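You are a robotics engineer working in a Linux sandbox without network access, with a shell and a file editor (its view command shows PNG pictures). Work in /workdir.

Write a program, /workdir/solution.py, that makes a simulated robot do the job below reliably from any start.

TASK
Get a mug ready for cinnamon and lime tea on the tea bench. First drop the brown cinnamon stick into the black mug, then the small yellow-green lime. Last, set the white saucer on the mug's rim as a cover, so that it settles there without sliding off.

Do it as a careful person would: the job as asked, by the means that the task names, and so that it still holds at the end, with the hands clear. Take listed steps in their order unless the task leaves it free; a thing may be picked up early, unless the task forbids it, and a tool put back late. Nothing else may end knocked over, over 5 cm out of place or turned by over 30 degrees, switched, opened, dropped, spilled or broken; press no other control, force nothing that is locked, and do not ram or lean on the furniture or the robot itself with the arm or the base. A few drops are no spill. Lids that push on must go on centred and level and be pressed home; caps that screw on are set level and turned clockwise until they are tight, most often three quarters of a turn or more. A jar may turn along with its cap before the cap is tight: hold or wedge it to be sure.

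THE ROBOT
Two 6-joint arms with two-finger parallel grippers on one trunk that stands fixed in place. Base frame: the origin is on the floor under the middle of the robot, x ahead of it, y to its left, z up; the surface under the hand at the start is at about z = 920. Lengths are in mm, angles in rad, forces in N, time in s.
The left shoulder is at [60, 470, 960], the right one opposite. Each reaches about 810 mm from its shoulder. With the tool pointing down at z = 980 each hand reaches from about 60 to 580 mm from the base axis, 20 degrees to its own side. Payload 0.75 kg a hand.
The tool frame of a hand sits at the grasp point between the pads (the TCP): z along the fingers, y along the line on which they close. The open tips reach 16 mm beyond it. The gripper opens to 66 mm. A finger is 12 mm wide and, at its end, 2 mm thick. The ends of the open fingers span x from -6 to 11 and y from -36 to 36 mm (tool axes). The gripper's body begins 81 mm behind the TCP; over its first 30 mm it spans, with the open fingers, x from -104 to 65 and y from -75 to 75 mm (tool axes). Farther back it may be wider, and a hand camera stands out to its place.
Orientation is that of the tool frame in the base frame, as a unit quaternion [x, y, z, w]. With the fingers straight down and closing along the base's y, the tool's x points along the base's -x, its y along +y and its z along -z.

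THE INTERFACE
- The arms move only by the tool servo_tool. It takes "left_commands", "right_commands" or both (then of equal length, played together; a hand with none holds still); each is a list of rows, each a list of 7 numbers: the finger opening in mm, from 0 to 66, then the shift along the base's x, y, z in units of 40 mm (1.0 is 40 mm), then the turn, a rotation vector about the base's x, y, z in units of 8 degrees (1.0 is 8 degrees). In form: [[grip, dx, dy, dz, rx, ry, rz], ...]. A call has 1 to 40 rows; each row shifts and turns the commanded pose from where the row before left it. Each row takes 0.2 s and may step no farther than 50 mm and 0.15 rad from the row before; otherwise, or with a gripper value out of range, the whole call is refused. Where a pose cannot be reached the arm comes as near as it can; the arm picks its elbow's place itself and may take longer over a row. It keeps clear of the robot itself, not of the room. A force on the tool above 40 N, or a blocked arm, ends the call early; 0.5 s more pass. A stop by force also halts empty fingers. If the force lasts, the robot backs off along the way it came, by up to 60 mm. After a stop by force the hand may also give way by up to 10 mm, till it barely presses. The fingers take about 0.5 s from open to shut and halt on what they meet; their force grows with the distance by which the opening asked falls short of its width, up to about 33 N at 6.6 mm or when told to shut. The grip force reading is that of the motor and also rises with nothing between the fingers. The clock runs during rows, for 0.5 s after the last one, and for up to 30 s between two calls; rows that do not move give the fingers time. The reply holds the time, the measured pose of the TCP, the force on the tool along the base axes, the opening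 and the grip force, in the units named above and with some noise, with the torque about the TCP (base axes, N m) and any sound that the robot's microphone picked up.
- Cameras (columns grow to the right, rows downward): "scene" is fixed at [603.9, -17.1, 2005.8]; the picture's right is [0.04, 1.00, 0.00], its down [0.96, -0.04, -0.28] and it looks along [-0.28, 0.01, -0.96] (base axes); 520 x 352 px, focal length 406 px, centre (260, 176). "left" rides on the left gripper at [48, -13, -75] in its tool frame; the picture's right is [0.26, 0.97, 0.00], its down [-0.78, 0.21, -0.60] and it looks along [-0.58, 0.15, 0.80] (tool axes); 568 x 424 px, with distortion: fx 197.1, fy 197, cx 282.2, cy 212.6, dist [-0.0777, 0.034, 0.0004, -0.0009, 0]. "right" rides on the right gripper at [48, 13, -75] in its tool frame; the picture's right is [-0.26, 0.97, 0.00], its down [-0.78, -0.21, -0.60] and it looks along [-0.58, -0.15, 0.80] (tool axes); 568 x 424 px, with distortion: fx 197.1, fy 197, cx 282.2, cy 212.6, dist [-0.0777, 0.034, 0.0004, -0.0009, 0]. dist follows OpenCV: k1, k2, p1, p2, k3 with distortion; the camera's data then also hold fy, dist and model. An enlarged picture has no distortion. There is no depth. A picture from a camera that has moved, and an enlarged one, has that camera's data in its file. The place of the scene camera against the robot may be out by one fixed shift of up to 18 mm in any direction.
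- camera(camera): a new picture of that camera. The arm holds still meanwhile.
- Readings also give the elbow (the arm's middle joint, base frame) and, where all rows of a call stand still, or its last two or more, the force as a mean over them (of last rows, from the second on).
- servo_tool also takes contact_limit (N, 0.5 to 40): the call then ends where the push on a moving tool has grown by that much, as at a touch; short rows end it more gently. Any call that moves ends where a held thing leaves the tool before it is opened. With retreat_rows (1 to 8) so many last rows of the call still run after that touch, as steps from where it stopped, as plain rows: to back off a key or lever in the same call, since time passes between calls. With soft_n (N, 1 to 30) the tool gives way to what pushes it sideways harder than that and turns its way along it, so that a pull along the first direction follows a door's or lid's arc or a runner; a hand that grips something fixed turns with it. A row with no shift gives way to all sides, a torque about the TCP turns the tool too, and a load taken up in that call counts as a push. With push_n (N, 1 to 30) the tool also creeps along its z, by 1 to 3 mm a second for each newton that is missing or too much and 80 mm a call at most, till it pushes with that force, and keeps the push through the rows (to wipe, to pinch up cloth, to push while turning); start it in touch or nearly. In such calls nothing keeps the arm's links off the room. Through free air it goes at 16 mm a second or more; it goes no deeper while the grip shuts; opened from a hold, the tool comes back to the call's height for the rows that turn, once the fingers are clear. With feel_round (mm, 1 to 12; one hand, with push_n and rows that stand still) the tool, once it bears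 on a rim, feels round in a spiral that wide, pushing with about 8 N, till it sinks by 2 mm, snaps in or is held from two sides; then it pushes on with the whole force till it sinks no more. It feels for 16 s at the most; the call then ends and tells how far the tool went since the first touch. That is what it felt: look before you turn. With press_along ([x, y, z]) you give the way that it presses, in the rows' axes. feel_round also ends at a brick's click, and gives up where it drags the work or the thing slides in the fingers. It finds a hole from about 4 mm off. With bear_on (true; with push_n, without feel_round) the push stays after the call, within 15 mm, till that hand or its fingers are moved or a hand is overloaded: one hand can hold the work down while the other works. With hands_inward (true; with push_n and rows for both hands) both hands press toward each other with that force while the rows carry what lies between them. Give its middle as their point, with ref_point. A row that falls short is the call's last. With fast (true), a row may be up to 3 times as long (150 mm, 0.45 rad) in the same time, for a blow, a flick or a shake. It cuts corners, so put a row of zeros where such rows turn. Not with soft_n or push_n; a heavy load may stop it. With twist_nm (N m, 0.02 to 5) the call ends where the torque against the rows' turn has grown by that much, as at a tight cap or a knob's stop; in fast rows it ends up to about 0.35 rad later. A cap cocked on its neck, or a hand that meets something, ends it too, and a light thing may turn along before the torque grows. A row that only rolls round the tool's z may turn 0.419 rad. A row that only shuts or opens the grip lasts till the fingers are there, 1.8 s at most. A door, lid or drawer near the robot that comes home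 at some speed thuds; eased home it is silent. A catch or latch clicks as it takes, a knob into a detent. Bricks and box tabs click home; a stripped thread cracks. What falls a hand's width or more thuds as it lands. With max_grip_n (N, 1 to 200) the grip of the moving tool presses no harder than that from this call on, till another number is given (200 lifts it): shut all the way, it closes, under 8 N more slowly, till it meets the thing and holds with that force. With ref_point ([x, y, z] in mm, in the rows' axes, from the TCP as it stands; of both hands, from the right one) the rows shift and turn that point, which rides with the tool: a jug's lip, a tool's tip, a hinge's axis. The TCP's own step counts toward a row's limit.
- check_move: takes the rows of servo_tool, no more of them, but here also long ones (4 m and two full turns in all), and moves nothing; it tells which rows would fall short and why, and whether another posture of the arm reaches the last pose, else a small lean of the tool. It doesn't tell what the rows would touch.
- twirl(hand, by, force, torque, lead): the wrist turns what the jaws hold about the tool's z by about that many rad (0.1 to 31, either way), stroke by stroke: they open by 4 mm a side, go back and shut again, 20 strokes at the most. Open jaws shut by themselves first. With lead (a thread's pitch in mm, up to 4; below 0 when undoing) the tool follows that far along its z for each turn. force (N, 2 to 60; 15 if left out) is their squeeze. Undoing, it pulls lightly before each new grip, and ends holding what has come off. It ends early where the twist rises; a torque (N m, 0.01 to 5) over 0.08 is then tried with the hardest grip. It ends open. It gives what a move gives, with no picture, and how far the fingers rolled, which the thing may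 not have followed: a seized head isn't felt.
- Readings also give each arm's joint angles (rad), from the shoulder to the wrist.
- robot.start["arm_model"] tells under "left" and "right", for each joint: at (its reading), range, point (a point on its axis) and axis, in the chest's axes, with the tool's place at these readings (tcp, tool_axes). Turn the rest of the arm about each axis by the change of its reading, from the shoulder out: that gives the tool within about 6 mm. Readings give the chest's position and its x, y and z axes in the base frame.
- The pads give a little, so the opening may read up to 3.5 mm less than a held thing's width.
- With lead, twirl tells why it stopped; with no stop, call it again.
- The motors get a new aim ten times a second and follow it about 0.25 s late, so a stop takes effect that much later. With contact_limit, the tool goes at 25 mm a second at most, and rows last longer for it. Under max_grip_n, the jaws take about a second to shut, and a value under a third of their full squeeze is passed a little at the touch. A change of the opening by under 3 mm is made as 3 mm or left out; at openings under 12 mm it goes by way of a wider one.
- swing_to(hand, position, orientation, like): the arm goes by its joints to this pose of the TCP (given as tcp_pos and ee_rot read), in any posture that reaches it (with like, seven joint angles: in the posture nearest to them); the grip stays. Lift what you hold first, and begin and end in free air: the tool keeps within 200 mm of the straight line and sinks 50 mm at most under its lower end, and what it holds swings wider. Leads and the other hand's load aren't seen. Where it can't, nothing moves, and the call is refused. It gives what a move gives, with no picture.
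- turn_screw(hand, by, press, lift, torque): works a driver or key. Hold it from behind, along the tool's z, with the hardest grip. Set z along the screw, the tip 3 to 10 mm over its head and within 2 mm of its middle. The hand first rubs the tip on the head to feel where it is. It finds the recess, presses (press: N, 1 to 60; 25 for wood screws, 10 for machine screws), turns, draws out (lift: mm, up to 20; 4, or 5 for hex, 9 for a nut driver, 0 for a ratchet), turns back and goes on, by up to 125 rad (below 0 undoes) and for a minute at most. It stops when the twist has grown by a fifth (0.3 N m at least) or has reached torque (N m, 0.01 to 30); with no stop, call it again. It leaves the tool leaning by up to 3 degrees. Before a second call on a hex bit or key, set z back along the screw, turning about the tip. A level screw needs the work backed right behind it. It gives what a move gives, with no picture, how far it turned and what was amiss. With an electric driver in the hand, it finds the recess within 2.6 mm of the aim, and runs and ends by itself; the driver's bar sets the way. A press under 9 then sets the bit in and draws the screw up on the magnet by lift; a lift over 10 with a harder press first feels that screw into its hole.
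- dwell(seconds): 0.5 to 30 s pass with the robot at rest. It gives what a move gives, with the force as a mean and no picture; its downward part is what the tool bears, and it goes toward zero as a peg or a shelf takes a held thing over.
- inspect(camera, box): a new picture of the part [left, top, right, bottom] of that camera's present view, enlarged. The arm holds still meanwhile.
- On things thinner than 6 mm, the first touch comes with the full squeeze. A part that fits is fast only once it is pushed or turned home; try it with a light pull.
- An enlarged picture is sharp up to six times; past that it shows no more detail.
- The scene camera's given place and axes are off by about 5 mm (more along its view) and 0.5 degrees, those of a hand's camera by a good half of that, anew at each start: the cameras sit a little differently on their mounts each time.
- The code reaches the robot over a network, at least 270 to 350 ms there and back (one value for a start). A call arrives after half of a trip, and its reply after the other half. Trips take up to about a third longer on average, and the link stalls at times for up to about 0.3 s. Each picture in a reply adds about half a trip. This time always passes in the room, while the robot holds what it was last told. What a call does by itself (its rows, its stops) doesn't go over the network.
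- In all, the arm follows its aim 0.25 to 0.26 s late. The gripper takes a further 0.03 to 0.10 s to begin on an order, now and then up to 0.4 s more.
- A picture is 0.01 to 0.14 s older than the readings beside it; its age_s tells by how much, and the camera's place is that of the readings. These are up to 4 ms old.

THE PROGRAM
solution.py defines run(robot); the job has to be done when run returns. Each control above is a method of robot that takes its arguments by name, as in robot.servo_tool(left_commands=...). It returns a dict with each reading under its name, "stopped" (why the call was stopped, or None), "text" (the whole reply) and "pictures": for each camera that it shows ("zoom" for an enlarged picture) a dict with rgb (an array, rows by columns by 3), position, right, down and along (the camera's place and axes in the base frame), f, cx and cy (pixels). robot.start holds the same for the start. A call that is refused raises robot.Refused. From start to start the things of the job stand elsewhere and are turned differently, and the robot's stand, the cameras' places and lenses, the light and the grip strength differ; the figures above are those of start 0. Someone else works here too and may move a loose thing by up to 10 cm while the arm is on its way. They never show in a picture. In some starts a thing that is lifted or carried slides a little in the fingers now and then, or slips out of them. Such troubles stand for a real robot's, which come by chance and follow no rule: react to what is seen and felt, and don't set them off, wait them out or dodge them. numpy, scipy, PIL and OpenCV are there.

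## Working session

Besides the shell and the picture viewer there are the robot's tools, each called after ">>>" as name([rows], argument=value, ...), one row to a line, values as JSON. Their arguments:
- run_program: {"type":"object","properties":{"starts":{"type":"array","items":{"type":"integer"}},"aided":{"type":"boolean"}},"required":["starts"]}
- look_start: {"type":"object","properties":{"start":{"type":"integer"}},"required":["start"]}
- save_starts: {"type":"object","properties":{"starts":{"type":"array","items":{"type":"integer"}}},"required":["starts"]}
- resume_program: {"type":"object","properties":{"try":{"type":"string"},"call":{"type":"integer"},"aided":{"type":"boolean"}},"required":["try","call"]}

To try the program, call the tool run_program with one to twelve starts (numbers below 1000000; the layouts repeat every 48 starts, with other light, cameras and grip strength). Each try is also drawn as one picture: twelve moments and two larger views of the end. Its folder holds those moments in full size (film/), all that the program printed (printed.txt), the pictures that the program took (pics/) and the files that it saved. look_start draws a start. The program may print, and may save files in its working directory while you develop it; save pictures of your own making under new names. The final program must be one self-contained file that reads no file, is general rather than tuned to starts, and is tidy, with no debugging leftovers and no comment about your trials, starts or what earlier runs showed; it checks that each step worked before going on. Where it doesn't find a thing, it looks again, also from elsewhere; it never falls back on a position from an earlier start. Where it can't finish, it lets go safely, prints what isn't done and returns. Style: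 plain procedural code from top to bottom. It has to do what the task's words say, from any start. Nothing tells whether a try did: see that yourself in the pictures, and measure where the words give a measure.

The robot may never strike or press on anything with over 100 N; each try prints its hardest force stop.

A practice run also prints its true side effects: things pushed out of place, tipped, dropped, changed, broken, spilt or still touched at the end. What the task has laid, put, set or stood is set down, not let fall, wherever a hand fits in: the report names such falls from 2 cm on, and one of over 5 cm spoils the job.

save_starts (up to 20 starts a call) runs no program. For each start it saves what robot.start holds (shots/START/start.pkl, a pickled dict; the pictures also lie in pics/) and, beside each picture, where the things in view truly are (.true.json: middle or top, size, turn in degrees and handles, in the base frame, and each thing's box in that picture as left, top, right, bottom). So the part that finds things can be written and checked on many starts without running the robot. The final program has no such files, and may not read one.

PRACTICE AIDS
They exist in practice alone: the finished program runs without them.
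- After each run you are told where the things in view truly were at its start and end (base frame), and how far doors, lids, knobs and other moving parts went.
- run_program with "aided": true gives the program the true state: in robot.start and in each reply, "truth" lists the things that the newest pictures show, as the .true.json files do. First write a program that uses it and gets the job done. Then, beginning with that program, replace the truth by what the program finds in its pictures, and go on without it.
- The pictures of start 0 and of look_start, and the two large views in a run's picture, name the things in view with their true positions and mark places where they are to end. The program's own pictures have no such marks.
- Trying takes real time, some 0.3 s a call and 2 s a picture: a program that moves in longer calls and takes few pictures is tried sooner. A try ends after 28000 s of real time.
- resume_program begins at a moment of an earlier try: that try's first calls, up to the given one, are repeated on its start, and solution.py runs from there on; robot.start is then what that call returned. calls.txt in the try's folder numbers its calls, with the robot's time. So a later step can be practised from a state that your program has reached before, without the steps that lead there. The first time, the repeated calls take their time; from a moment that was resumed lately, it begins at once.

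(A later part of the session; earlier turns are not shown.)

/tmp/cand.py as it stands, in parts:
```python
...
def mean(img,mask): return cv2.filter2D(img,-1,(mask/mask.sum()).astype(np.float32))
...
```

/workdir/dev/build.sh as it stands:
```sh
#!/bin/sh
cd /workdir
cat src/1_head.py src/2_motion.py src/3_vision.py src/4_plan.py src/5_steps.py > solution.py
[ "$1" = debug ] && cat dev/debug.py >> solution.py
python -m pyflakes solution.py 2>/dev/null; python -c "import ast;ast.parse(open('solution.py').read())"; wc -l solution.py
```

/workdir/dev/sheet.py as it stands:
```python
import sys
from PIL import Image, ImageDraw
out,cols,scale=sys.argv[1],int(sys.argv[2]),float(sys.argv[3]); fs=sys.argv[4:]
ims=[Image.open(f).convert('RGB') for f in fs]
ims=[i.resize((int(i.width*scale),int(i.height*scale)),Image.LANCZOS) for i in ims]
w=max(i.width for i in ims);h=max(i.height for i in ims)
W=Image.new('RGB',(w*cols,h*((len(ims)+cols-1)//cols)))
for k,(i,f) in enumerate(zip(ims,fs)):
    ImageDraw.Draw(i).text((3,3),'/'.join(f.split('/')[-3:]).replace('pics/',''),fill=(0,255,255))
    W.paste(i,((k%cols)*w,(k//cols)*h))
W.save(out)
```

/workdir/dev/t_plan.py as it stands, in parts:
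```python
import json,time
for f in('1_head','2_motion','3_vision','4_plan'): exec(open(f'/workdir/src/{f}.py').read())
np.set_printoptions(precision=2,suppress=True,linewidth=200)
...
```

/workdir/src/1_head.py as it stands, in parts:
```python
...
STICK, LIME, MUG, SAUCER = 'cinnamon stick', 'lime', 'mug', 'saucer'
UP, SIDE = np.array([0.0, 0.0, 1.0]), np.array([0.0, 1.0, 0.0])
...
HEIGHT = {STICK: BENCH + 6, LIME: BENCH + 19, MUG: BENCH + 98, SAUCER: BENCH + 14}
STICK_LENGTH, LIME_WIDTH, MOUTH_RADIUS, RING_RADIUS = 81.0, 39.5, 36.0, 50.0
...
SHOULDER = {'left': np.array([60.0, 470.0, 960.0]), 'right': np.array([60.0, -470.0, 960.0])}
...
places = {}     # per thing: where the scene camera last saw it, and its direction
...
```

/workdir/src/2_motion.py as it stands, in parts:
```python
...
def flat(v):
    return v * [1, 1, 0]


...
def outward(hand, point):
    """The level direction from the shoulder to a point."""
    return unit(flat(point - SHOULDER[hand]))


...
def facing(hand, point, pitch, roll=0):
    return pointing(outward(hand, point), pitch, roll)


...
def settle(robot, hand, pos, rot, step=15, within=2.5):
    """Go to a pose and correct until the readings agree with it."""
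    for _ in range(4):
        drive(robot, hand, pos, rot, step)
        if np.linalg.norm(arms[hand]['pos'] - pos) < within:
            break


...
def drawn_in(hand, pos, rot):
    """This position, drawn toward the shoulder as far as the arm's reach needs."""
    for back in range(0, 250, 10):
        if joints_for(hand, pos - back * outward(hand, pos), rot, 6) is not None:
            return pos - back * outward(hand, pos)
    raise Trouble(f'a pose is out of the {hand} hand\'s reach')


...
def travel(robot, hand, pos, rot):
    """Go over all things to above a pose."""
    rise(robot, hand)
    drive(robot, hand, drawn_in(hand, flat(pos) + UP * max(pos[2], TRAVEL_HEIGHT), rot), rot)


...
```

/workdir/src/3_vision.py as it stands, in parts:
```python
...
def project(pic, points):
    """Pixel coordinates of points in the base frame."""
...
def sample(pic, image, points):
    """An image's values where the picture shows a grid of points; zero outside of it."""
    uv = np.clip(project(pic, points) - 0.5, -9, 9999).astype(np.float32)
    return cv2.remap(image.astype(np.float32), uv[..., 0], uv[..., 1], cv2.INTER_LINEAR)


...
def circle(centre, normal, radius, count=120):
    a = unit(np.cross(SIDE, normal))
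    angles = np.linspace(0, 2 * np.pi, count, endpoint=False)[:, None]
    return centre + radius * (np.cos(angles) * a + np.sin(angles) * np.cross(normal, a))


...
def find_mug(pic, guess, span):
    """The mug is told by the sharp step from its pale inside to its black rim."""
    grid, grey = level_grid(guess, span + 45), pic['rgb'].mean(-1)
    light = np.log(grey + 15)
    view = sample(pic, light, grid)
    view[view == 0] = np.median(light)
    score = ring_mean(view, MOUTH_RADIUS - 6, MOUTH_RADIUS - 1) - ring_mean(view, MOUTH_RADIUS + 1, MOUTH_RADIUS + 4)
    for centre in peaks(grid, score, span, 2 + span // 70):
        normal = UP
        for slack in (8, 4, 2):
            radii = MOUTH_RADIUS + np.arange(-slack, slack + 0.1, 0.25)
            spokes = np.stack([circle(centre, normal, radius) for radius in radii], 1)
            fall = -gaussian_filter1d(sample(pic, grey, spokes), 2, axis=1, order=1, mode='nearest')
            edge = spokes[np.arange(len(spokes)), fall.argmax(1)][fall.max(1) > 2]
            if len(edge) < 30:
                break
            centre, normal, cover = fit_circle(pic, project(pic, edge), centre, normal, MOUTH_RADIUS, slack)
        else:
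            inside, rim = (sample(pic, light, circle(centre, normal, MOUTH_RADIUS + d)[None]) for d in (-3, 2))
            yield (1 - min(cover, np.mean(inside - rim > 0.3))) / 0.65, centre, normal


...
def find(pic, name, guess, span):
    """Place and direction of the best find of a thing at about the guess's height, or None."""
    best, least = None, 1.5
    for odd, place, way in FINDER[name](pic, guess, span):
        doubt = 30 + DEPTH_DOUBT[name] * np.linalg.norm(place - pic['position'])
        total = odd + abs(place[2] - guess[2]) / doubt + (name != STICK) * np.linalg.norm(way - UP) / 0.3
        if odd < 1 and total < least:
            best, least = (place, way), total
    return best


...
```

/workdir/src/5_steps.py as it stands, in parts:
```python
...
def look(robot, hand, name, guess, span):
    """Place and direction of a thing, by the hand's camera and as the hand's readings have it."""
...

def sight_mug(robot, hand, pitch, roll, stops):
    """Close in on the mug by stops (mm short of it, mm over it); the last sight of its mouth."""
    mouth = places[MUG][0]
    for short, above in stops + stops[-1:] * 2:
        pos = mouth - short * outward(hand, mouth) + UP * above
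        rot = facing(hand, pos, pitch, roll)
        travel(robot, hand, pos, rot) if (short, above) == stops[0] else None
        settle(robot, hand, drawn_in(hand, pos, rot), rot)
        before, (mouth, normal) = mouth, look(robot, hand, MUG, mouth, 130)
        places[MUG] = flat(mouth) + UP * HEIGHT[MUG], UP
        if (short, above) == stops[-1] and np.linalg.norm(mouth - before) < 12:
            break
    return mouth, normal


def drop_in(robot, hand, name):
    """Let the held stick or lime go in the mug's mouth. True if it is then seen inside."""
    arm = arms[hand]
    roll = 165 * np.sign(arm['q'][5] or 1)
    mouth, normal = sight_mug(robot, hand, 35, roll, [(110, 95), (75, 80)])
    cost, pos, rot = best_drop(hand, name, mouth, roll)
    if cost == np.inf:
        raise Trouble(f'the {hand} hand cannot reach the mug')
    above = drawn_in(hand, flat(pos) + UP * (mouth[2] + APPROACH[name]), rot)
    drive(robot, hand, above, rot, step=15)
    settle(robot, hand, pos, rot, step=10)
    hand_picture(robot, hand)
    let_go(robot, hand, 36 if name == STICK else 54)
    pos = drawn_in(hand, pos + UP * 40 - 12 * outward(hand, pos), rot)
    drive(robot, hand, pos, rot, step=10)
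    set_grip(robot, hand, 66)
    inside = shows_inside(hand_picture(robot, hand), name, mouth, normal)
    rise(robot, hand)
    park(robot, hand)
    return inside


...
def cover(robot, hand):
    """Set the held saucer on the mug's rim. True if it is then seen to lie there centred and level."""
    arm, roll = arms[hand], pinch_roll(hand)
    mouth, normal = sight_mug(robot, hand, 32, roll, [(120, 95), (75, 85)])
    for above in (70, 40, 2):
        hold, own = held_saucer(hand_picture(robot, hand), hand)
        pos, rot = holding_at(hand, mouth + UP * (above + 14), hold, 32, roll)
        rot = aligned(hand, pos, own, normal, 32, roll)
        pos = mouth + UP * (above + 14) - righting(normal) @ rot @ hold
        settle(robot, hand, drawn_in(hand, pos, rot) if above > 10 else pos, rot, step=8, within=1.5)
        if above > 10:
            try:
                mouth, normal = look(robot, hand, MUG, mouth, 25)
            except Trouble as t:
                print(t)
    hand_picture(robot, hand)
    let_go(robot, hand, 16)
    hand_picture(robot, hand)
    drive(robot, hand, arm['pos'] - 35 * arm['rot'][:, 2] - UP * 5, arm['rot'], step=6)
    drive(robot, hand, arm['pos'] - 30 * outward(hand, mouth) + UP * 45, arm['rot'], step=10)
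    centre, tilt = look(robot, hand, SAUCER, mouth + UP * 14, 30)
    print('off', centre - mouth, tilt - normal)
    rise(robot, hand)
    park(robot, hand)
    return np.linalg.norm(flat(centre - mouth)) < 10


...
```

>>> run_program(starts=[0], aided=true)

```text
start 0: the program ran to its end; ended at 209 s after 142 calls; force stops 0; side effects: lime is still touched; picture: runs/008_start0/film.png
truly, at the start (base frame, mm): cinnamon stick middle [376.0, -209.0, 926.0], turned -48.0 degrees; mug middle [549.0, -5.0, 969.0], turned -146.0 degrees; lime middle [338.0, 63.0, 939.0], turned -57.0 degrees; saucer middle [522.0, 200.0, 928.0], turned -30.0 degrees; tea glass middle [560.0, -380.0, 966.0], turned 150.0 degrees; gas knob middle [587.0, 610.0, 962.0], turned to 0.0 degrees (shut 0.0, open 160.0); coffee pot middle [643.0, 388.0, 972.0], turned -65.0 degrees; serving tray middle [645.0, -600.0, 930.0], turned 0.0 degrees; water glass middle [560.0, -780.0, 978.0], turned 0.0 degrees
truly, at the end (base frame, mm): cinnamon stick middle [579.0, 6.0, 965.0], turned -7.0 degrees; mug middle [549.0, -5.0, 969.0], turned -146.0 degrees; lime middle [427.0, 133.0, 1110.0], turned 81.0 degrees; saucer middle [522.0, 200.0, 928.0], turned -30.0 degrees; coffee cup middle [681.0, 230.0, 948.0], turned -180.0 degrees; spoons drawer middle [428.0, 121.0, 764.0], slid to 0.0 (shut 0.0, open 336.0); tea glass middle [560.0, -380.0, 966.0], turned 150.0 degrees; coffee plate dial middle [723.0, 300.0, 962.0], turned to 0.0 degrees (shut 0.0, open 160.0); coffee pot middle [643.0, 388.0, 972.0], turned -65.0 degrees; teaspoon middle [761.0, 140.0, 924.0], turned 10.0 degrees; coffee pot middle [649.0, -139.0, 972.0], turned -80.0 degrees; coffee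 plunger middle [834.0, 60.0, 1138.0], slid to -0.0 (shut 0.0, open 12.0)
truly, parts that move: gas knob turns from 0 (shut) to 160 (open) degrees: 0 at the start, 0 to 0 on the way, 0 at the end; tea plunger slides from 0 (shut) to 12 (open) mm: -0 at the start, -0 to -0 on the way, -0 at the end; coffee plate dial turns from 0 (shut) to 160 (open) degrees: 0 at the start, 0 to 0 on the way, 0 at the end; sugar plunger slides from 0 (shut) to 12 (open) mm: -0 at the start, -0 to -0 on the way, -0 at the end; coffee plunger slides from 0 (shut) to 12 (open) mm: -0 at the start, -0 to -0 on the way, -0 at the end; spoons drawer slides from 0 (shut) to 336 (open) mm: 0 at the start, 0 to 0 on the way, 0 at the end
the mug is not where it was
the mug is not where it was
the mug is not where it was
the mug is not where it was
not done: ['lime', 'saucer']
calls 142 real 344s
```

```bash
cd /workdir && wc -l src/* && cat runs/008_start0/verbose.txt | cut -c1-150 | head -70; ls runs/008_start0/pics/*.png | grep -E "left|right" | tr '\n' ' ' | sed 's#runs/008_start0/pics/##g'
```

```text
   49 src/1_head.py
  181 src/2_motion.py
  224 src/3_vision.py
  135 src/4_plan.py
  239 src/5_steps.py
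  828 total
 find 3 mug 500 [ 5.5 20.8  3.3] way [ -0.7  -1.6 100. ]
 find 3 lime 500 [11.2 21.8 15. ] way [  0.   0. 100.]
 find 3 saucer 500 [ 6.3 19.8  7.3] way [ -1.3  -0.5 100. ]
 find 3 cinnamon stick 500 [  4.5  21.1 -12.9] way [-67.1  74.2   0. ]
inside 3 cinnamon stick False
grip 10 right 46 -> 46.0
   settle 13 [ 1.6 -1.1 -1. ] pitch 65
 find 14 cinnamon stick 60 [ 2.9  3.6 13.5] way [-65.2  75.8   0. ]
  look cinnamon stick shift [ -8.5 -15.1   6.7] vs true [-1.4  8.   6.7]
   settle 16 [-0.4 -0.3 -1.1] pitch 65
 find 17 cinnamon stick 30 [ 2.8  1.8 12.1] way [-63.1  77.6   0. ]
  look cinnamon stick shift [ 2.6 -3.7  2.7] vs true [1.2 4.3 9.4]
   settle 18 [ 0.4 -1.1 -1.2] pitch 65
touch 25 True past 4.3 z 941.1
grip 27 right 0 -> 10.3
PICKED 28 right cinnamon stick
   settle 31 [ 0.7 -0.8 -0. ] pitch 35
 find 32 mug 130 [-55.4  89.8   9.3] way [ 2.7 -4.2 99.9]
  look mug shift [-58.4  65.2   3.8] vs true [-53.   86.1   3.8]
   settle 34 [-0.4  1.   0.5] pitch 35
 find 35 mug 130 [-1.7 -1.8 -5.2] way [ 3.3 -3.1 99.9]
  look mug shift [ 54.2 -90.6  -4.6] vs true [ 1.2 -4.5 -0.9]
   settle 37 [ 0.9 -0.8  1.4] pitch 35
 find 38 mug 130 [-48.6  90.1   4.9] way [ 2.2 -3.8 99.9]
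  look mug shift [-48.   91.6   0.3] vs true [-46.9  87.1  -0.5]
   settle 42 [0.8 0.1 5.2] pitch 35
 find 43 mug 130 [-1.4 -1.8 -5.1] way [ 3.1 -3.  99.9]
  look mug shift [ 48.2 -91.5  -0.7] vs true [ 1.3 -4.4 -1.2]
   settle 48 [-0.1 -0.7 -0.4] pitch 35
grip 50 right 36 -> 36.3
grip 52 right 66 -> 66.0
inside 53 cinnamon stick True
 find 56 mug 500 [ 5.5 20.8  3.1] way [ -1.2  -2.  100. ]
 find 56 saucer 500 [ 6.2 20.   6.8] way [ -0.5  -0.7 100. ]
 find 56 lime 500 [11.6 21.6 16.3] way [  0.   0. 100.]
inside 56 lime False
grip 63 left 66 -> 66.0
   settle 66 [-0.2  1.1 -1. ] pitch 65
 find 67 lime 60 [ 2.5 14.4 -5.7] way [  0.   0. 100.]
  look lime shift [-5.1 -8.8 -5.7] vs true [ 2.5 14.4 -5.7]
   settle 68 [0.9 0.6 1.2] pitch 65
 find 69 lime 30 [ 7.4 11.1 -6.9] way [  0.   0. 100.]
  look lime shift [ 4.8 -3.3 -1.2] vs true [ 7.4 11.1 -6.9]
   settle 70 [-1.7  1.2 -1.2] pitch 65
touch 74 True past -1.7 z 934.4
grip 76 left 0 -> 36.6
PICKED 77 left lime
   settle 80 [-0.7  0.2 -0.2] pitch 35
 find 81 mug 130 None
 find 82 mug 130 None
grip 86 right 66 -> 66.0
 find 88 mug 500 [ 5.5 20.8  3.3] way [ -1.2  -1.8 100. ]
 find 88 saucer 500 [ 6.3 19.8  7.1] way [ -1.4  -0.7 100. ]
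   settle 98 [-0.2 -2.   1.2] pitch 35
 find 99 mug 130 None
 find 100 mug 130 None
grip 104 right 66 -> 66.0
 find 106 mug 500 [ 5.5 20.8  3.1] way [ -1.   -1.8 100. ]
 find 106 saucer 500 [ 6.3 19.7  7.9] way [ -1.2   0.3 100. ]
   settle 117 [-1.4 -0.7 -3.4] pitch 35
 find 118 mug 130 None
 find 119 mug 130 None
grip 123 right 66 -> 66.0
 find 125 mug 500 [ 5.5 20.8  3. ] way [ -1.1  -1.8 100. ]
 find 125 saucer 500 [ 6.3 20.   6.8] way [ -0.9  -0.6 100. ]
   settle 135 [-0.8  0.7  0.8] pitch 35
 find 136 mug 130 None
 find 137 mug 130 None
grip 141 right 66 -> 66.0
000_left.png 000_right.png 016_right.png 020_right.png 040_right.png 044_right.png 047_right.png 054_right.png 061_right.png 066_right.png 083_left.png 085_left.png 101_left.png 102_left.png 121_left.png 122_left.png 142_left.png 143_left.png 162_left.png 163_left.png 
```

```bash
cd /workdir/runs/008_start0/pics && python /workdir/dev/sheet.py /tmp/a.png 3 0.9 016_right.png 020_right.png 040_right.png 044_right.png 047_right.png 061_right.png 066_right.png 085_left.png 101_left.png
```

```text
(no output)
```

View /tmp/a.png

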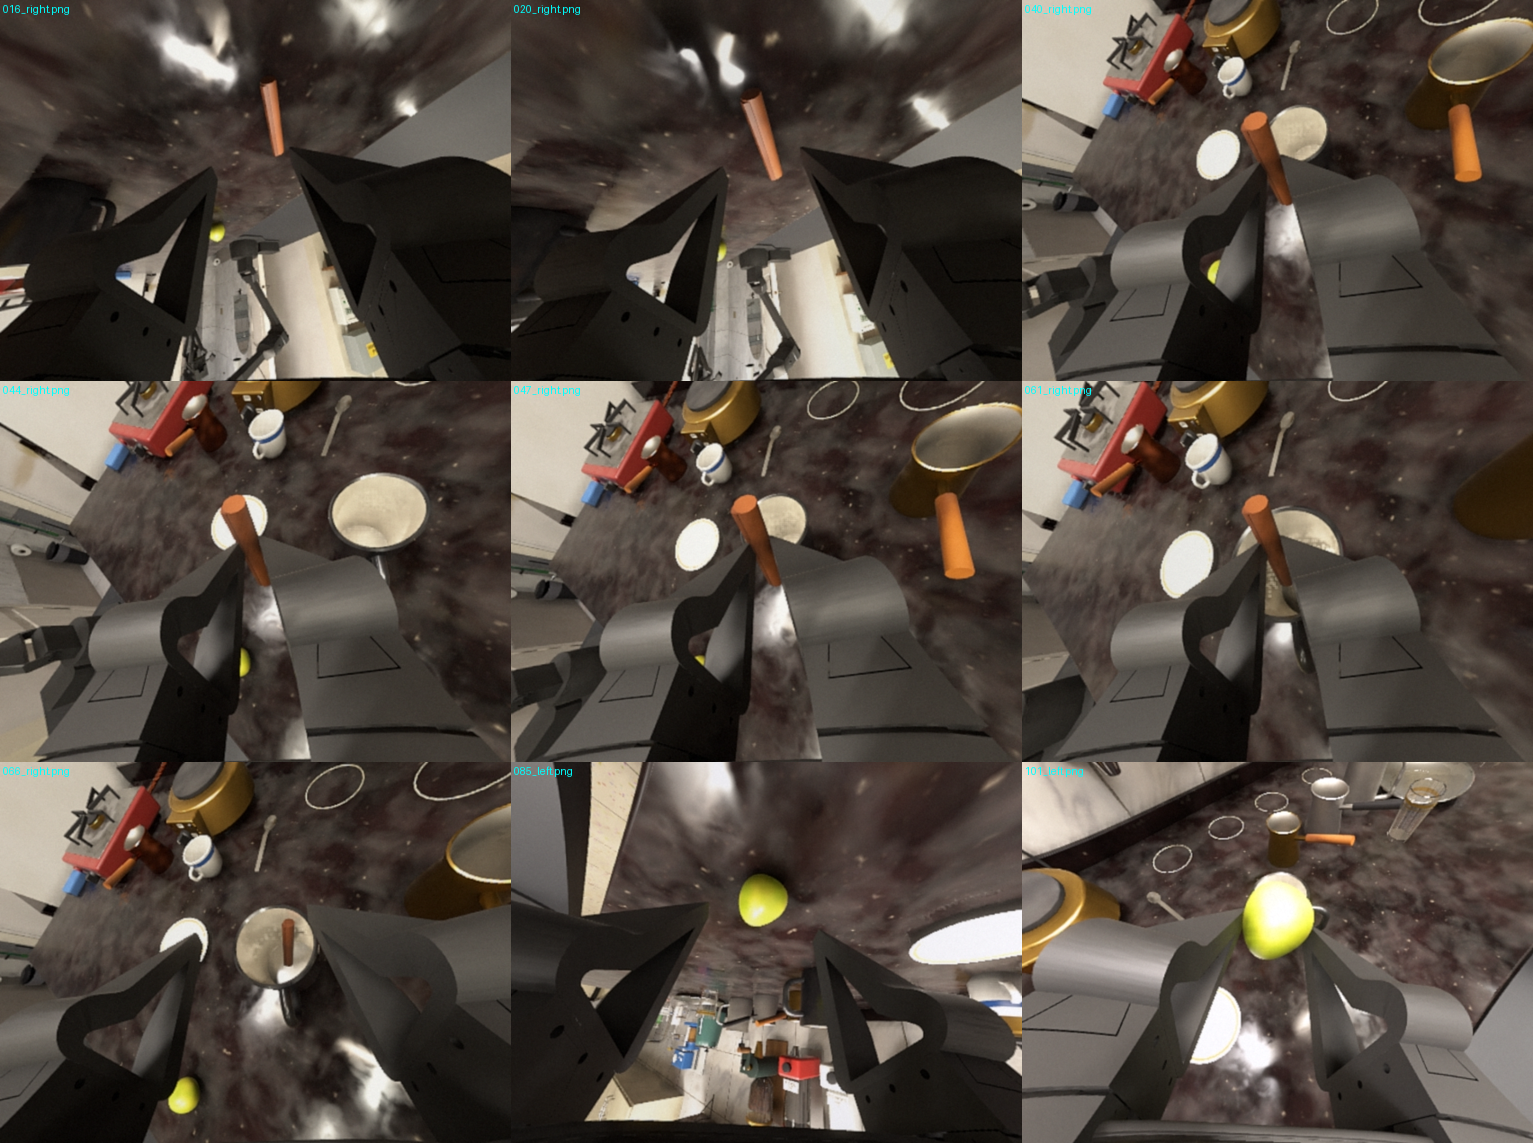

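```bash
cd /workdir && python - <<'EOF'
s=open('src/5_steps.py').read()
a=s.index('def sight_mug'); b=s.index('def drop_in')
s=s[:a]+'''def sight_mug(robot, hand, pitch, roll, offset):
    """The mug's mouth, seen past the held thing from an offset: outward, toward the bench's back, upward."""
    mouth = places[MUG][0]
    for turns in range(3):
        out = outward(hand, mouth)
        pos = mouth + offset @ np.array([out, np.cross(UP, out) * np.sign(SHOULDER[hand][1]), UP])
        rot = facing(hand, pos, pitch, roll)
        if turns == 0:
            travel(robot, hand, pos, rot)
        settle(robot, hand, drawn_in(hand, pos, rot), rot)
        before, (mouth, normal) = mouth, look(robot, hand, MUG, mouth, 130)
        places[MUG] = flat(mouth) + UP * HEIGHT[MUG], UP
        if np.linalg.norm(mouth - before) < 15:
            break
    return mouth, normal


'''+s[b:]
s=s.replace("sight_mug(robot, hand, 35, roll, [(110, 95), (75, 80)])","sight_mug(robot, hand, 48, roll, (-100, -60, 90))")
s=s.replace("sight_mug(robot, hand, 32, roll, [(120, 95), (75, 85)])","sight_mug(robot, hand, 32, roll, (-50, 25, 95))")
open('src/5_steps.py','w').write(s)
v=open('src/3_vision.py').read()
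v=v.replace('''            yield (1 - min(cover, np.mean(inside - rim > 0.3))) / 0.65, centre, normal
''','''            white = np.median(sample(pic, pic['rgb'].min(-1), circle(centre, normal, MOUTH_RADIUS / 2)[None]))
            yield (1 - min(cover, np.mean(inside - rim > 0.3))) / 0.65 + max(0, white - 215) / 70, centre, normal
''')
v=v.replace('''        if odd < 1 and total < least:''','''        total += np.linalg.norm(flat(place - guess)) / 200 if span < 200 else 0
        if odd < 1 and total < least:''')
open('src/3_vision.py','w').write(v)
EOF
sh dev/build.sh debug
```

```text
887 solution.py
```

>>> run_program(starts=[0,3], aided=true)

```text
start 0: the program crashed; ended at 156 s after 94 calls; force stops 0; side effects: mug is still touched; cinnamon stick does not stay where it was left; lime does not stay where it was left; picture: runs/009_start0/film.png
truly, at the start (base frame, mm): cinnamon stick middle [376.0, -209.0, 926.0], turned -48.0 degrees; mug middle [549.0, -5.0, 969.0], turned -146.0 degrees; lime middle [338.0, 63.0, 939.0], turned -57.0 degrees; saucer middle [522.0, 200.0, 928.0], turned -30.0 degrees; tea glass middle [560.0, -380.0, 966.0], turned 150.0 degrees; gas knob middle [587.0, 610.0, 962.0], turned to 0.0 degrees (shut 0.0, open 160.0); coffee pot middle [643.0, 388.0, 972.0], turned -65.0 degrees; serving tray middle [645.0, -600.0, 930.0], turned 0.0 degrees; water glass middle [560.0, -780.0, 978.0], turned 0.0 degrees
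truly, at the end (base frame, mm): cinnamon stick middle [579.0, -13.0, 970.0], turned -131.0 degrees; mug middle [544.0, -8.0, 970.0], turned -146.0 degrees; lime middle [558.0, -4.0, 947.0], turned 74.0 degrees; saucer middle [522.0, 200.0, 928.0], turned -30.0 degrees; coffee pot middle [649.0, -139.0, 972.0], turned -80.0 degrees; coffee cup middle [681.0, 230.0, 948.0], turned -180.0 degrees; teaspoon middle [761.0, 140.0, 924.0], turned 10.0 degrees; coffee pot middle [648.0, -265.0, 978.0], turned -85.0 degrees; spoons drawer middle [428.0, 121.0, 764.0], slid to 0.0 (shut 0.0, open 336.0); coffee plate dial middle [723.0, 300.0, 962.0], turned to 0.0 degrees (shut 0.0, open 160.0); tea glass middle [560.0, -380.0, 966.0], turned 150.0 degrees; tea plunger middle [834.0, -260.0, 1138.0], slid to -0.0 (shut 0.0, open 12.0); coffee plate middle [835.0, 300.0, 963.0], turned -90.0 degrees; coffee pot middle [643.0, 388.0, 972.0], turned -65.0 degrees; steel jug middle [693.0, -406.0, 980.0], turned -160.0 degrees; tokens drawer middle [428.0, -330.0, 764.0], slid to 0.0 (shut 0.0, open 336.0)
truly, parts that move: gas knob turns from 0 (shut) to 160 (open) degrees: 0 at the start, 0 to 0 on the way, 0 at the end; tea plunger slides from 0 (shut) to 12 (open) mm: -0 at the start, -0 to -0 on the way, -0 at the end; coffee plate dial turns from 0 (shut) to 160 (open) degrees: 0 at the start, 0 to 0 on the way, 0 at the end; sugar plunger slides from 0 (shut) to 12 (open) mm: -0 at the start, -0 to -0 on the way, -0 at the end; spoons drawer slides from 0 (shut) to 336 (open) mm: 0 at the start, 0 to 0 on the way, 0 at the end; tokens drawer slides from 0 (shut) to 336 (open) mm: 0 at the start, 0 to 0 on the way, 0 at the end
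ive
    play(robot, hand, [[arm['grip'], *(p1 - p0) / 40, *Rotation.from_matrix(r1 @ r0.T).as_rotvec(degrees=True) / 8]
    ~~~~^^^^^^^^^^^^^^^^^^^^^^^^^^^^^^^^^^^^^^^^^^^^^^^^^^^^^^^^^^^^^^^^^^^^^^^^^^^^^^^^^^^^^^^^^^^^^^^^^^^^^^^^^^^
                       for (p0, r0), (p1, r1) in zip(poses, poses[1:])])
                       ^^^^^^^^^^^^^^^^^^^^^^^^^^^^^^^^^^^^^^^^^^^^^^^^^
  File "solution.py", line 127, in play
    reply = robot.servo_tool(**{hand + '_commands': rows[k:k + 40]}, **options)
  File "solution.py", line 853, in g
    r = f(**kw); s.n += 1
    return self._answer()
           ~~~~~~~~~~~~^^
Refused: row 1 steps farther than a row can; nothing moved

During handling of the above exception, another exception occurred:

Traceback (most recent call last):
  File "solution.py", line 885, in run
    try: _run(spy)
         ~~~~^^^^^
  File "solution.py", line 831, in run
    recover(robot)
    ~~~~~~~^^^^^^^
  File "solution.py", line 794, in recover
    withdraw(robot, hand)
    ~~~~~~~~^^^^^^^^^^^^^
  File "solution.py", line 686, in withdraw
    drive(robot, hand, drawn_in(hand, arm['pos'] - 45 * arm['rot'][:, 2], arm['rot']), arm['rot'], step=8)
    ~~~~~^^^^^^^^^^^^^^^^^^^^^^^^^^^^^^^^^^^^^^^^^^^^^^^^^^^^^^^^^^^^^^^^^^^^^^^^^^^^^^^^^^^^^^^^^^^^^^^^^
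  File "solution.py", line 150, in drive
    play(robot, hand, [[arm['grip'], *(p1 - p0) / 40, *Rotation.from_matrix(r1 @ r0.T).as_rotvec(degrees=True) / 8]
    ~~~~^^^^^^^^^^^^^^^^^^^^^^^^^^^^^^^^^^^^^^^^^^^^^^^^^^^^^^^^^^^^^^^^^^^^^^^^^^^^^^^^^^^^^^^^^^^^^^^^^^^^^^^^^^^
  File "solution.py", line 127, in play
    reply = robot.servo_tool(**{hand + '_commands': rows[k:k + 40]}, **options)
  File "solution.py", line 853, in g
    r = f(**kw); s.n += 1
Refused: row 1 steps farther than a row can; nothing moved

start 3: the program ran to its end; ended at 534 s after 276 calls; force stops 0; side effects: none; picture: runs/009_start3/film.png
truly, at the start (base frame, mm): cinnamon stick middle [347.0, -160.0, 926.0], turned -128.0 degrees; mug middle [569.0, -13.0, 969.0], turned -95.0 degrees; lime middle [411.0, -10.0, 939.0], turned -71.0 degrees; saucer middle [570.0, 123.0, 928.0], turned 180.0 degrees; gas knob middle [637.0, 610.0, 962.0], turned to 0.0 degrees (shut 0.0, open 160.0)
truly, at the end (base frame, mm): mug middle [567.0, -13.0, 969.0], turned -97.0 degrees; saucer middle [545.0, 5.0, 1026.0], turned 162.0 degrees; tea glass middle [610.0, -380.0, 966.0], turned 150.0 degrees; gas knob middle [637.0, 610.0, 962.0], turned to 0.0 degrees (shut 0.0, open 160.0)
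truly, parts that move: gas knob turns from 0 (shut) to 160 (open) degrees: 0 at the start, 0 to 0 on the way, 0 at the end; tokens drawer slides from 0 (shut) to 336 (open) mm: 0 at the start, 0 to 0 on the way, 0 at the end; spoons drawer slides from 0 (shut) to 336 (open) mm: 0 at the start, 0 to 0 on the way, 0 at the end; coffee plunger slides from 0 (shut) to 12 (open) mm: -0 at the start, -0 to -0 on the way, -0 at the end; coffee plate dial turns from 0 (shut) to 160 (open) degrees: 0 at the start, 0 to 0 on the way, 0 at the end; sugar plunger slides from 0 (shut) to 12 (open) mm: -0 at the start, -0 to -0 on the way, -0 at the end; tea plunger slides from 0 (shut) to 12 (open) mm: -0 at the start, -0 to -0 on the way, -0 at the end; mill crank turns from 0 (shut) to 360 (open) degrees: -0 at the start, -0 to -0 on the way, -0 at the end
the mug is not where it was
row 1 steps farther than a row can; nothing moved
the saucer is not to be seen
the saucer is not to be seen
the saucer is not to be seen
not done: ['saucer']
calls 275 real 822s
```

```bash
cd /workdir && grep -v "^ find.* 500" runs/009_start0/verbose.txt | cut -c1-130 | sed -n '13,60p'; echo ======; grep -v "^ find.* 500" runs/009_start3/verbose.txt | cut -c1-130 | sed -n '1,85p'; ls runs/009_start0/pics/*.png | grep -E "left|right" | tr '\n' ' ' | sed 's#runs/009_start0/pics/##g'; ls runs/009_start3/pics/*.png | grep -E "left|right" | head -30| tr '\n' ' ' | sed 's#runs/009_start3/pics/##g'
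```

```text
   settle 34 [ 0.6  0.2 -0.5] pitch 48
 find 35 mug 130 [-2.6 -2.3 -4.2] way [ 3.3 -2.8 99.9]
  look mug shift [ -4.9 -25.7  -0.7] vs true [ 0.5 -4.8 -0.7]
   settle 38 [ 1.1 -1.1  0. ] pitch 48
 find 39 mug 130 [-1.7 -2.5 -4.6] way [ 2.5 -3.2 99.9]
  look mug shift [ 0.1 -0.7 -2. ] vs true [ 0.5 -5.5 -2.7]
   settle 42 [-0.2 -0.  -0.1] pitch 35
grip 44 right 36 -> 36.3
grip 46 right 66 -> 66.0
inside 47 cinnamon stick True
inside 50 lime False
grip 57 left 66 -> 66.0
   settle 60 [-0.1  0.3 -2.2] pitch 65
 find 61 lime 60 [ 2.8 14.3 -5.1] way [  0.   0. 100.]
  look lime shift [-4.7 -8.9 -5.1] vs true [ 2.8 14.3 -5.1]
   settle 64 [ 0.2 -1.7  0.9] pitch 65
 find 65 lime 30 [ 7.2 11.3 -7.5] way [  0.   0. 100.]
  look lime shift [ 4.4 -3.  -2.4] vs true [ 7.2 11.3 -7.5]
   settle 67 [-0.1  0.4 -0.5] pitch 65
touch 71 True past -2.4 z 933.9
grip 73 left 0 -> 36.3
PICKED 74 left lime
   settle 79 [-0.5  0.3 -2.1] pitch 48
 find 80 mug 130 [  0.6  12.3 -20.4] way [-13.   -8.3  98.8]
  look mug shift [-19.7 -18.2 -31. ] vs true [-14.3   2.7 -31. ]
   settle 82 [ 0.8  1.1 -1.8] pitch 48
 find 83 mug 130 [  4.3  12.6 -22.7] way [-8.9 -4.6 99.5]
  look mug shift [11.   5.9 -2.2] vs true [ -3.3   8.7 -33.2]
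   settle 88 [-1.6 -2.6 17.8] pitch 45
grip 90 left 54 -> 53.6
grip 92 left 63.6 -> 56.6
======
inside 3 cinnamon stick False
grip 10 right 46 -> 46.0
   settle 12 [-0.8  2.  -1. ] pitch 65
 find 13 cinnamon stick 60 [-15.6  -7.4  32.9] way [67.6 73.7  0. ]
  look cinnamon stick shift [ 7.2 19.9 16.4] vs true [-2.4  7.3 16.4]
   settle 14 [-0.1  1.1  1.3] pitch 65
 find 15 cinnamon stick 30 [-11.2   0.2  22.9] way [-69.  -72.4   0. ]
  look cinnamon stick shift [-6.1 -4.9  3.2] vs true [-8.5  2.4 19.7]
   settle 16 [-0.7 -0.7 -0.8] pitch 65
touch 24 False past 13.1 z 944.6
grip 26 right 0 -> 10.1
PICKED 27 right cinnamon stick
   settle 30 [-0.8  0.5 -0. ] pitch 48
 find 31 mug 130 [-6.5  0.9  2.5] way [ -2.  -10.9  99.4]
  look mug shift [ 0.9  6.  -3.6] vs true [-8.3 -9.  -3.6]
   settle 34 [-0.7  1.   1.4] pitch 35
grip 36 right 36 -> 36.1
grip 38 right 66 -> 66.0
inside 39 cinnamon stick True
inside 42 lime False
grip 49 right 66 -> 66.0
   settle 52 [-0.5 -0.9 -2. ] pitch 65
 find 53 lime 60 [ 2.4 16.5  5. ] way [  0.   0. 100.]
  look lime shift [10.3 28.5  5. ] vs true [ 2.4 16.5  5. ]
   settle 56 [-0.2  1.   1.2] pitch 65
 find 57 lime 30 [-0.3 11.8  4.7] way [  0.   0. 100.]
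  look lime shift [-2.7 -4.7 -0.3] vs true [-0.3 11.8  4.7]
   settle 58 [-1.7  0.  -1.1] pitch 65
touch 62 True past -1.5 z 946.1
grip 64 right 0 -> 36.6
PICKED 65 right lime
   settle 68 [ 0.2 -1.2  1. ] pitch 48
 find 69 mug 130 [-8.2  1.6  3. ] way [ 4.9 -9.9 99.4]
  look mug shift [5.  8.7 5. ] vs true [-3.9 -7.   5. ]
   settle 71 [ 0.7  1.  -1. ] pitch 35
grip 73 right 54 -> 53.6
grip 75 right 66 -> 65.5
inside 76 lime True
grip 86 left 26 -> 26.0
   settle 88 [ 0.4  2.1 -0. ] pitch 47
 find 89 saucer 60 [ 1.3  7.3 -9. ] way [ 4.9  1.8 99.9]
  look saucer shift [12.6 25.4 -5. ] vs true [ 5.3  8.8 -5. ]
   settle 90 [-1.2 -1.7 -1. ] pitch 49
 find 91 saucer 30 [ 3.7  6.9 -7.2] way [ 4.9  2.  99.9]
  look saucer shift [ 0.3 -1.2  0. ] vs true [ 5.6  7.6 -5. ]
   settle 92 [-1.2 -0.1 -1.7] pitch 49
 find 93 saucer 30 [ 4.7  7.  -6.9] way [ 5.1  1.9 99.9]
  look saucer shift [ 0.4 -0.1  0.2] vs true [ 6.   7.5 -4.8]
   settle 94 [ 0.8 -0.9 -0.2] pitch 49
touch 99 True past 2.2 z 937.7
grip 101 left 0 -> 3.7
PICKED 102 left saucer
   settle 105 [0.2 0.1 0.5] pitch 32
 find 106 mug 130 [-2.4  4.5 -5.3] way [-2.6  5.  99.8]
  look mug shift [ 3.8 25.2 -7.4] vs true [-5.1  9.6 -7.4]
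   settle 107 [-0.4 -2.3 -0.1] pitch 32
 find 108 mug 130 [-1.5  4.  -3.1] way [-3.  -4.1 99.9]
  look mug shift [ 0.9 -9.3  6. ] vs true [-4.2  0.3 -1.4]
held 109 [  0.8 -23.9  38.2] [  3.3 -85.8 -51.2]
   settle 110 [ 0.7 -0.7 -0.4] pitch 31
 find 111 mug 25 [  6.3  -0.1 -17. ] way [-10.9   2.7  99.4]
  look mug shift [ -0.4   2.3 -20.4] vs true [ -4.7   2.6 -21.9]
held 112 [  2.5 -24.6  38.7] [  2.8 -85.8 -51.3]
   settle 116 [-0.8 -0.2 -2. ] pitch 25
 find 117 mug 25 None
 find 118 mug 25 None
held 119 [  1.7 -24.5  39.4] [  2.6 -85.8 -51.2]
   settle 123 [-0.7 -0.7 11.2] pitch 25
grip 125 left 16 -> 19.1
grip 128 left 30 -> 32.4
grip 133 right 66 -> 65.5
 find 143 mug 260 None
 find 145 mug 260 None
 find 147 mug 260 None
 find 149 mug 260 None
 find 152 mug 260 None
 find 154 mug 260 None
 find 156 mug 260 [ 146.2 -257.   -17.2] way [ 3.9 -9.  99.5]
 find 159 saucer 260 None
 find 161 saucer 260 None
 find 163 saucer 260 None
 find 165 saucer 260 None
 find 168 saucer 260 None
 find 170 saucer 260 None
 find 172 saucer 260 None
000_left.png 000_right.png 016_right.png 020_right.png 044_right.png 049_right.png 054_right.png 059_right.png 076_left.png 081_left.png 100_left.png 104_left.png 111_left.png 000_left.png 000_right.png 015_right.png 017_right.png 037_right.png 042_right.png 047_right.png 064_right.png 069_right.png 085_right.png 089_right.png 093_right.png 109_left.png 111_left.png 113_left.png 128_left.png 131_left.png 132_left.png 134_left.png 135_left.png 141_left.png 142_left.png 143_left.png 149_left.png 151_left.png 171_left.png 173_left.png 175_left.png 178_left.png 182_right.png 
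```

```bash
cd /workdir && cat > dev/lib.py <<'EOF'
import pickle,glob,sys,os
for f in('1_head','2_motion','3_vision','4_plan','5_steps'): exec(open(f'/workdir/src/{f}.py').read())
np.set_printoptions(precision=1,suppress=True,linewidth=200)
def load(run):
    L=pickle.load(open(f'/workdir/runs/{run}/log.pkl','rb')); P={}
    for e in L:
        if 'pic' in e:
            e['pic']['rgb']=cv2.imdecode(e['pic']['rgb'],1); P[e['pic']['call']]=e
    return L,P
def crop(pic,centre,half,marks=(),text='',out=300,gamma=.7):
    u,v=project(pic,centre); k=out/(2*half); M=np.array([[k,0,(half-u)*k+(k-1)/2],[0,k,(half-v)*k+(k-1)/2]])
    im=cv2.warpAffine((255*(pic['rgb']/255)**gamma).astype(np.uint8),M,(out,out),flags=cv2.INTER_CUBIC)
    for pts,col in marks:
        for x,y in (project(pic,pts)-[u-half,v-half])*k: cv2.circle(im,(int(x),int(y)),1,col,-1)
    cv2.putText(im,text,(2,12),0,.42,(0,255,255)); return im
def sheet(tiles,cols,name='/tmp/a.png'):
    while len(tiles)%cols: tiles.append(tiles[0]*0)
    cv2.imwrite(name,np.vstack([np.hstack(tiles[i:i+cols]) for i in range(0,len(tiles),cols)])[...,::-1])
EOF
cat > /tmp/v.py <<'EOF'
exec(open('/workdir/dev/lib.py').read())
T=[]
for run,calls in (('009_start0',(39,80,83)),('009_start3',(31,69,106,108,111,117))):
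    L,P=load(run)
    for e in L:
        if e['kind']=='find' and e['call'] in calls:
            p=P[e['call']]['pic']; f=e['found']
            T.append(crop(p,e['true'],70,[(circle(*f,36,40),(255,0,0))] if f else [],f'{run[-2:]} {e["call"]}'))
sheet(T,5)
EOF
python /tmp/v.py; cd runs/009_start3/pics;  python /workdir/dev/sheet.py /tmp/b.png 3 0.8 131_left.png 134_left.png 149_left.png
```

```text
(no output)
```

View /tmp/a.png

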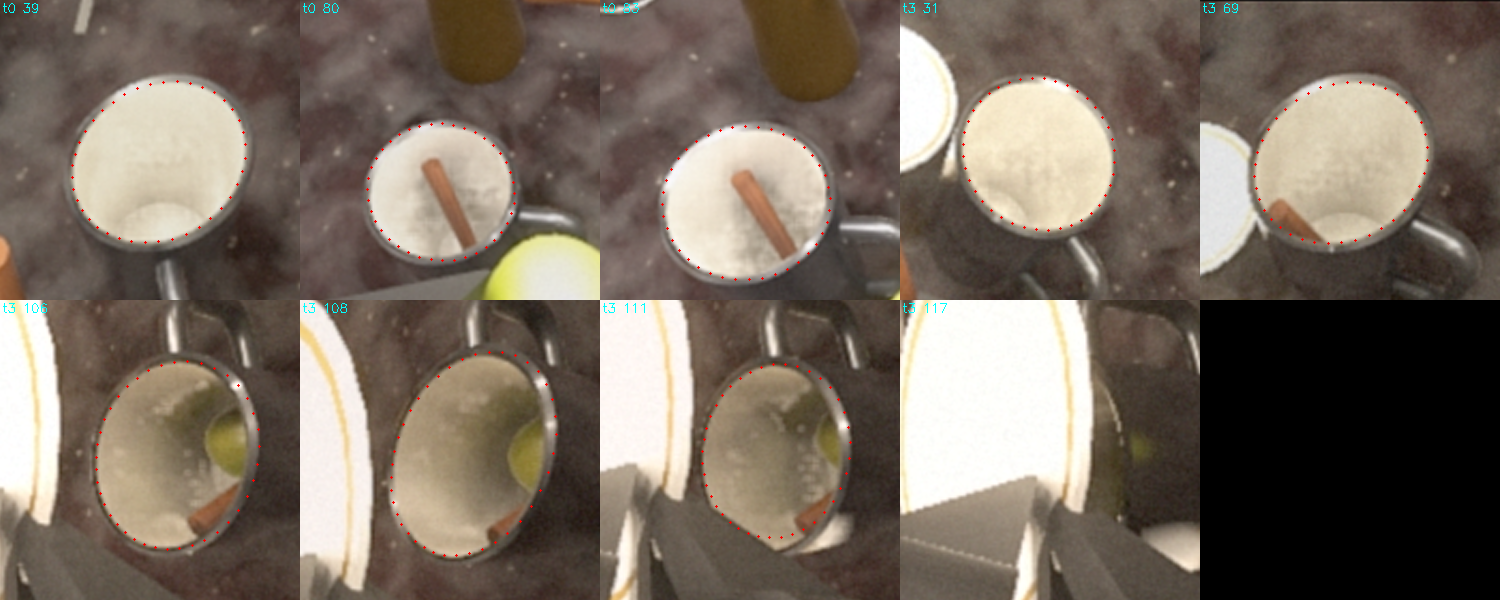

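View /tmp/b.png

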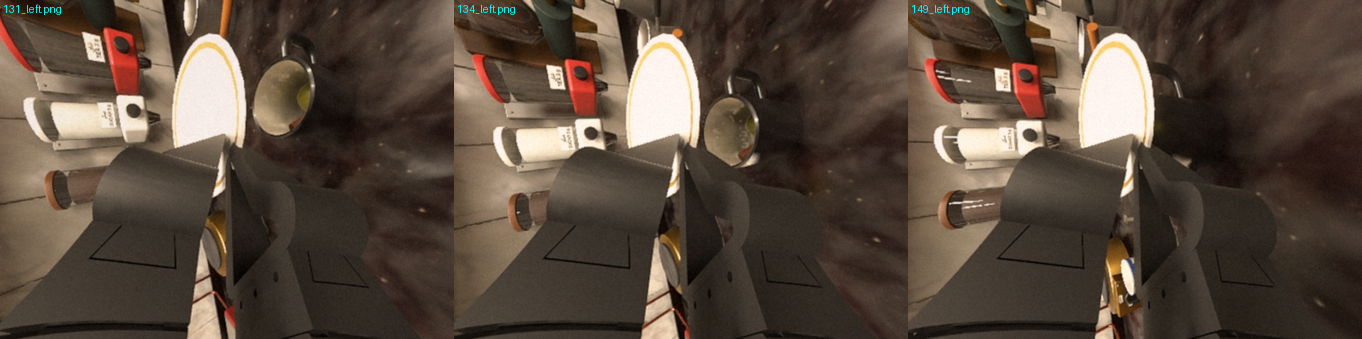

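```bash
cd /workdir/runs/009_start0 && ls film; tail -22 calls.txt | cut -c1-220; cat pics/104_left.json | tr -d ' \n' | cut -c1-600; python /workdir/dev/sheet.py /tmp/b.png 3 0.9 pics/104_left.png pics/111_left.png $(ls film/*.png | tail -1)
```

```text
00_0s.png
01_12s.png
02_30s.png
03_40s.png
04_51s.png
05_68s.png
06_80s.png
07_95s.png
08_106s.png
09_120s.png
10_144s.png
11_156s.png
71 111.1 s servo_tool
72 112.3 s servo_tool
73 115.2 s servo_tool
74 117.5 s servo_tool
75 120.3 s servo_tool
76 127.0 s servo_tool
77 128.2 s servo_tool
78 129.5 s servo_tool
79 130.7 s servo_tool
80 131.1 s camera
81 133.6 s servo_tool
82 134.9 s servo_tool
83 135.2 s camera
84 138.9 s servo_tool
85 140.5 s servo_tool
86 142.0 s servo_tool
87 143.5 s servo_tool
88 145.0 s servo_tool
89 145.3 s camera
90 147.2 s servo_tool
91 148.9 s dwell
92 155.1 s servo_tool
{"position":[427.2,44.4,1164.9],"right":[-0.758,-0.6523,-0.0026],"down":[-0.6491,0.7546,-0.0971],"along":[0.0653,-0.0718,-0.9953],"f":197.1,"cx":282.2,"cy":212.6,"fy":197.0,"dist":[-0.0777,0.034,0.0004,-0.0009,0],"model":"radial","age_s":0.042}
```

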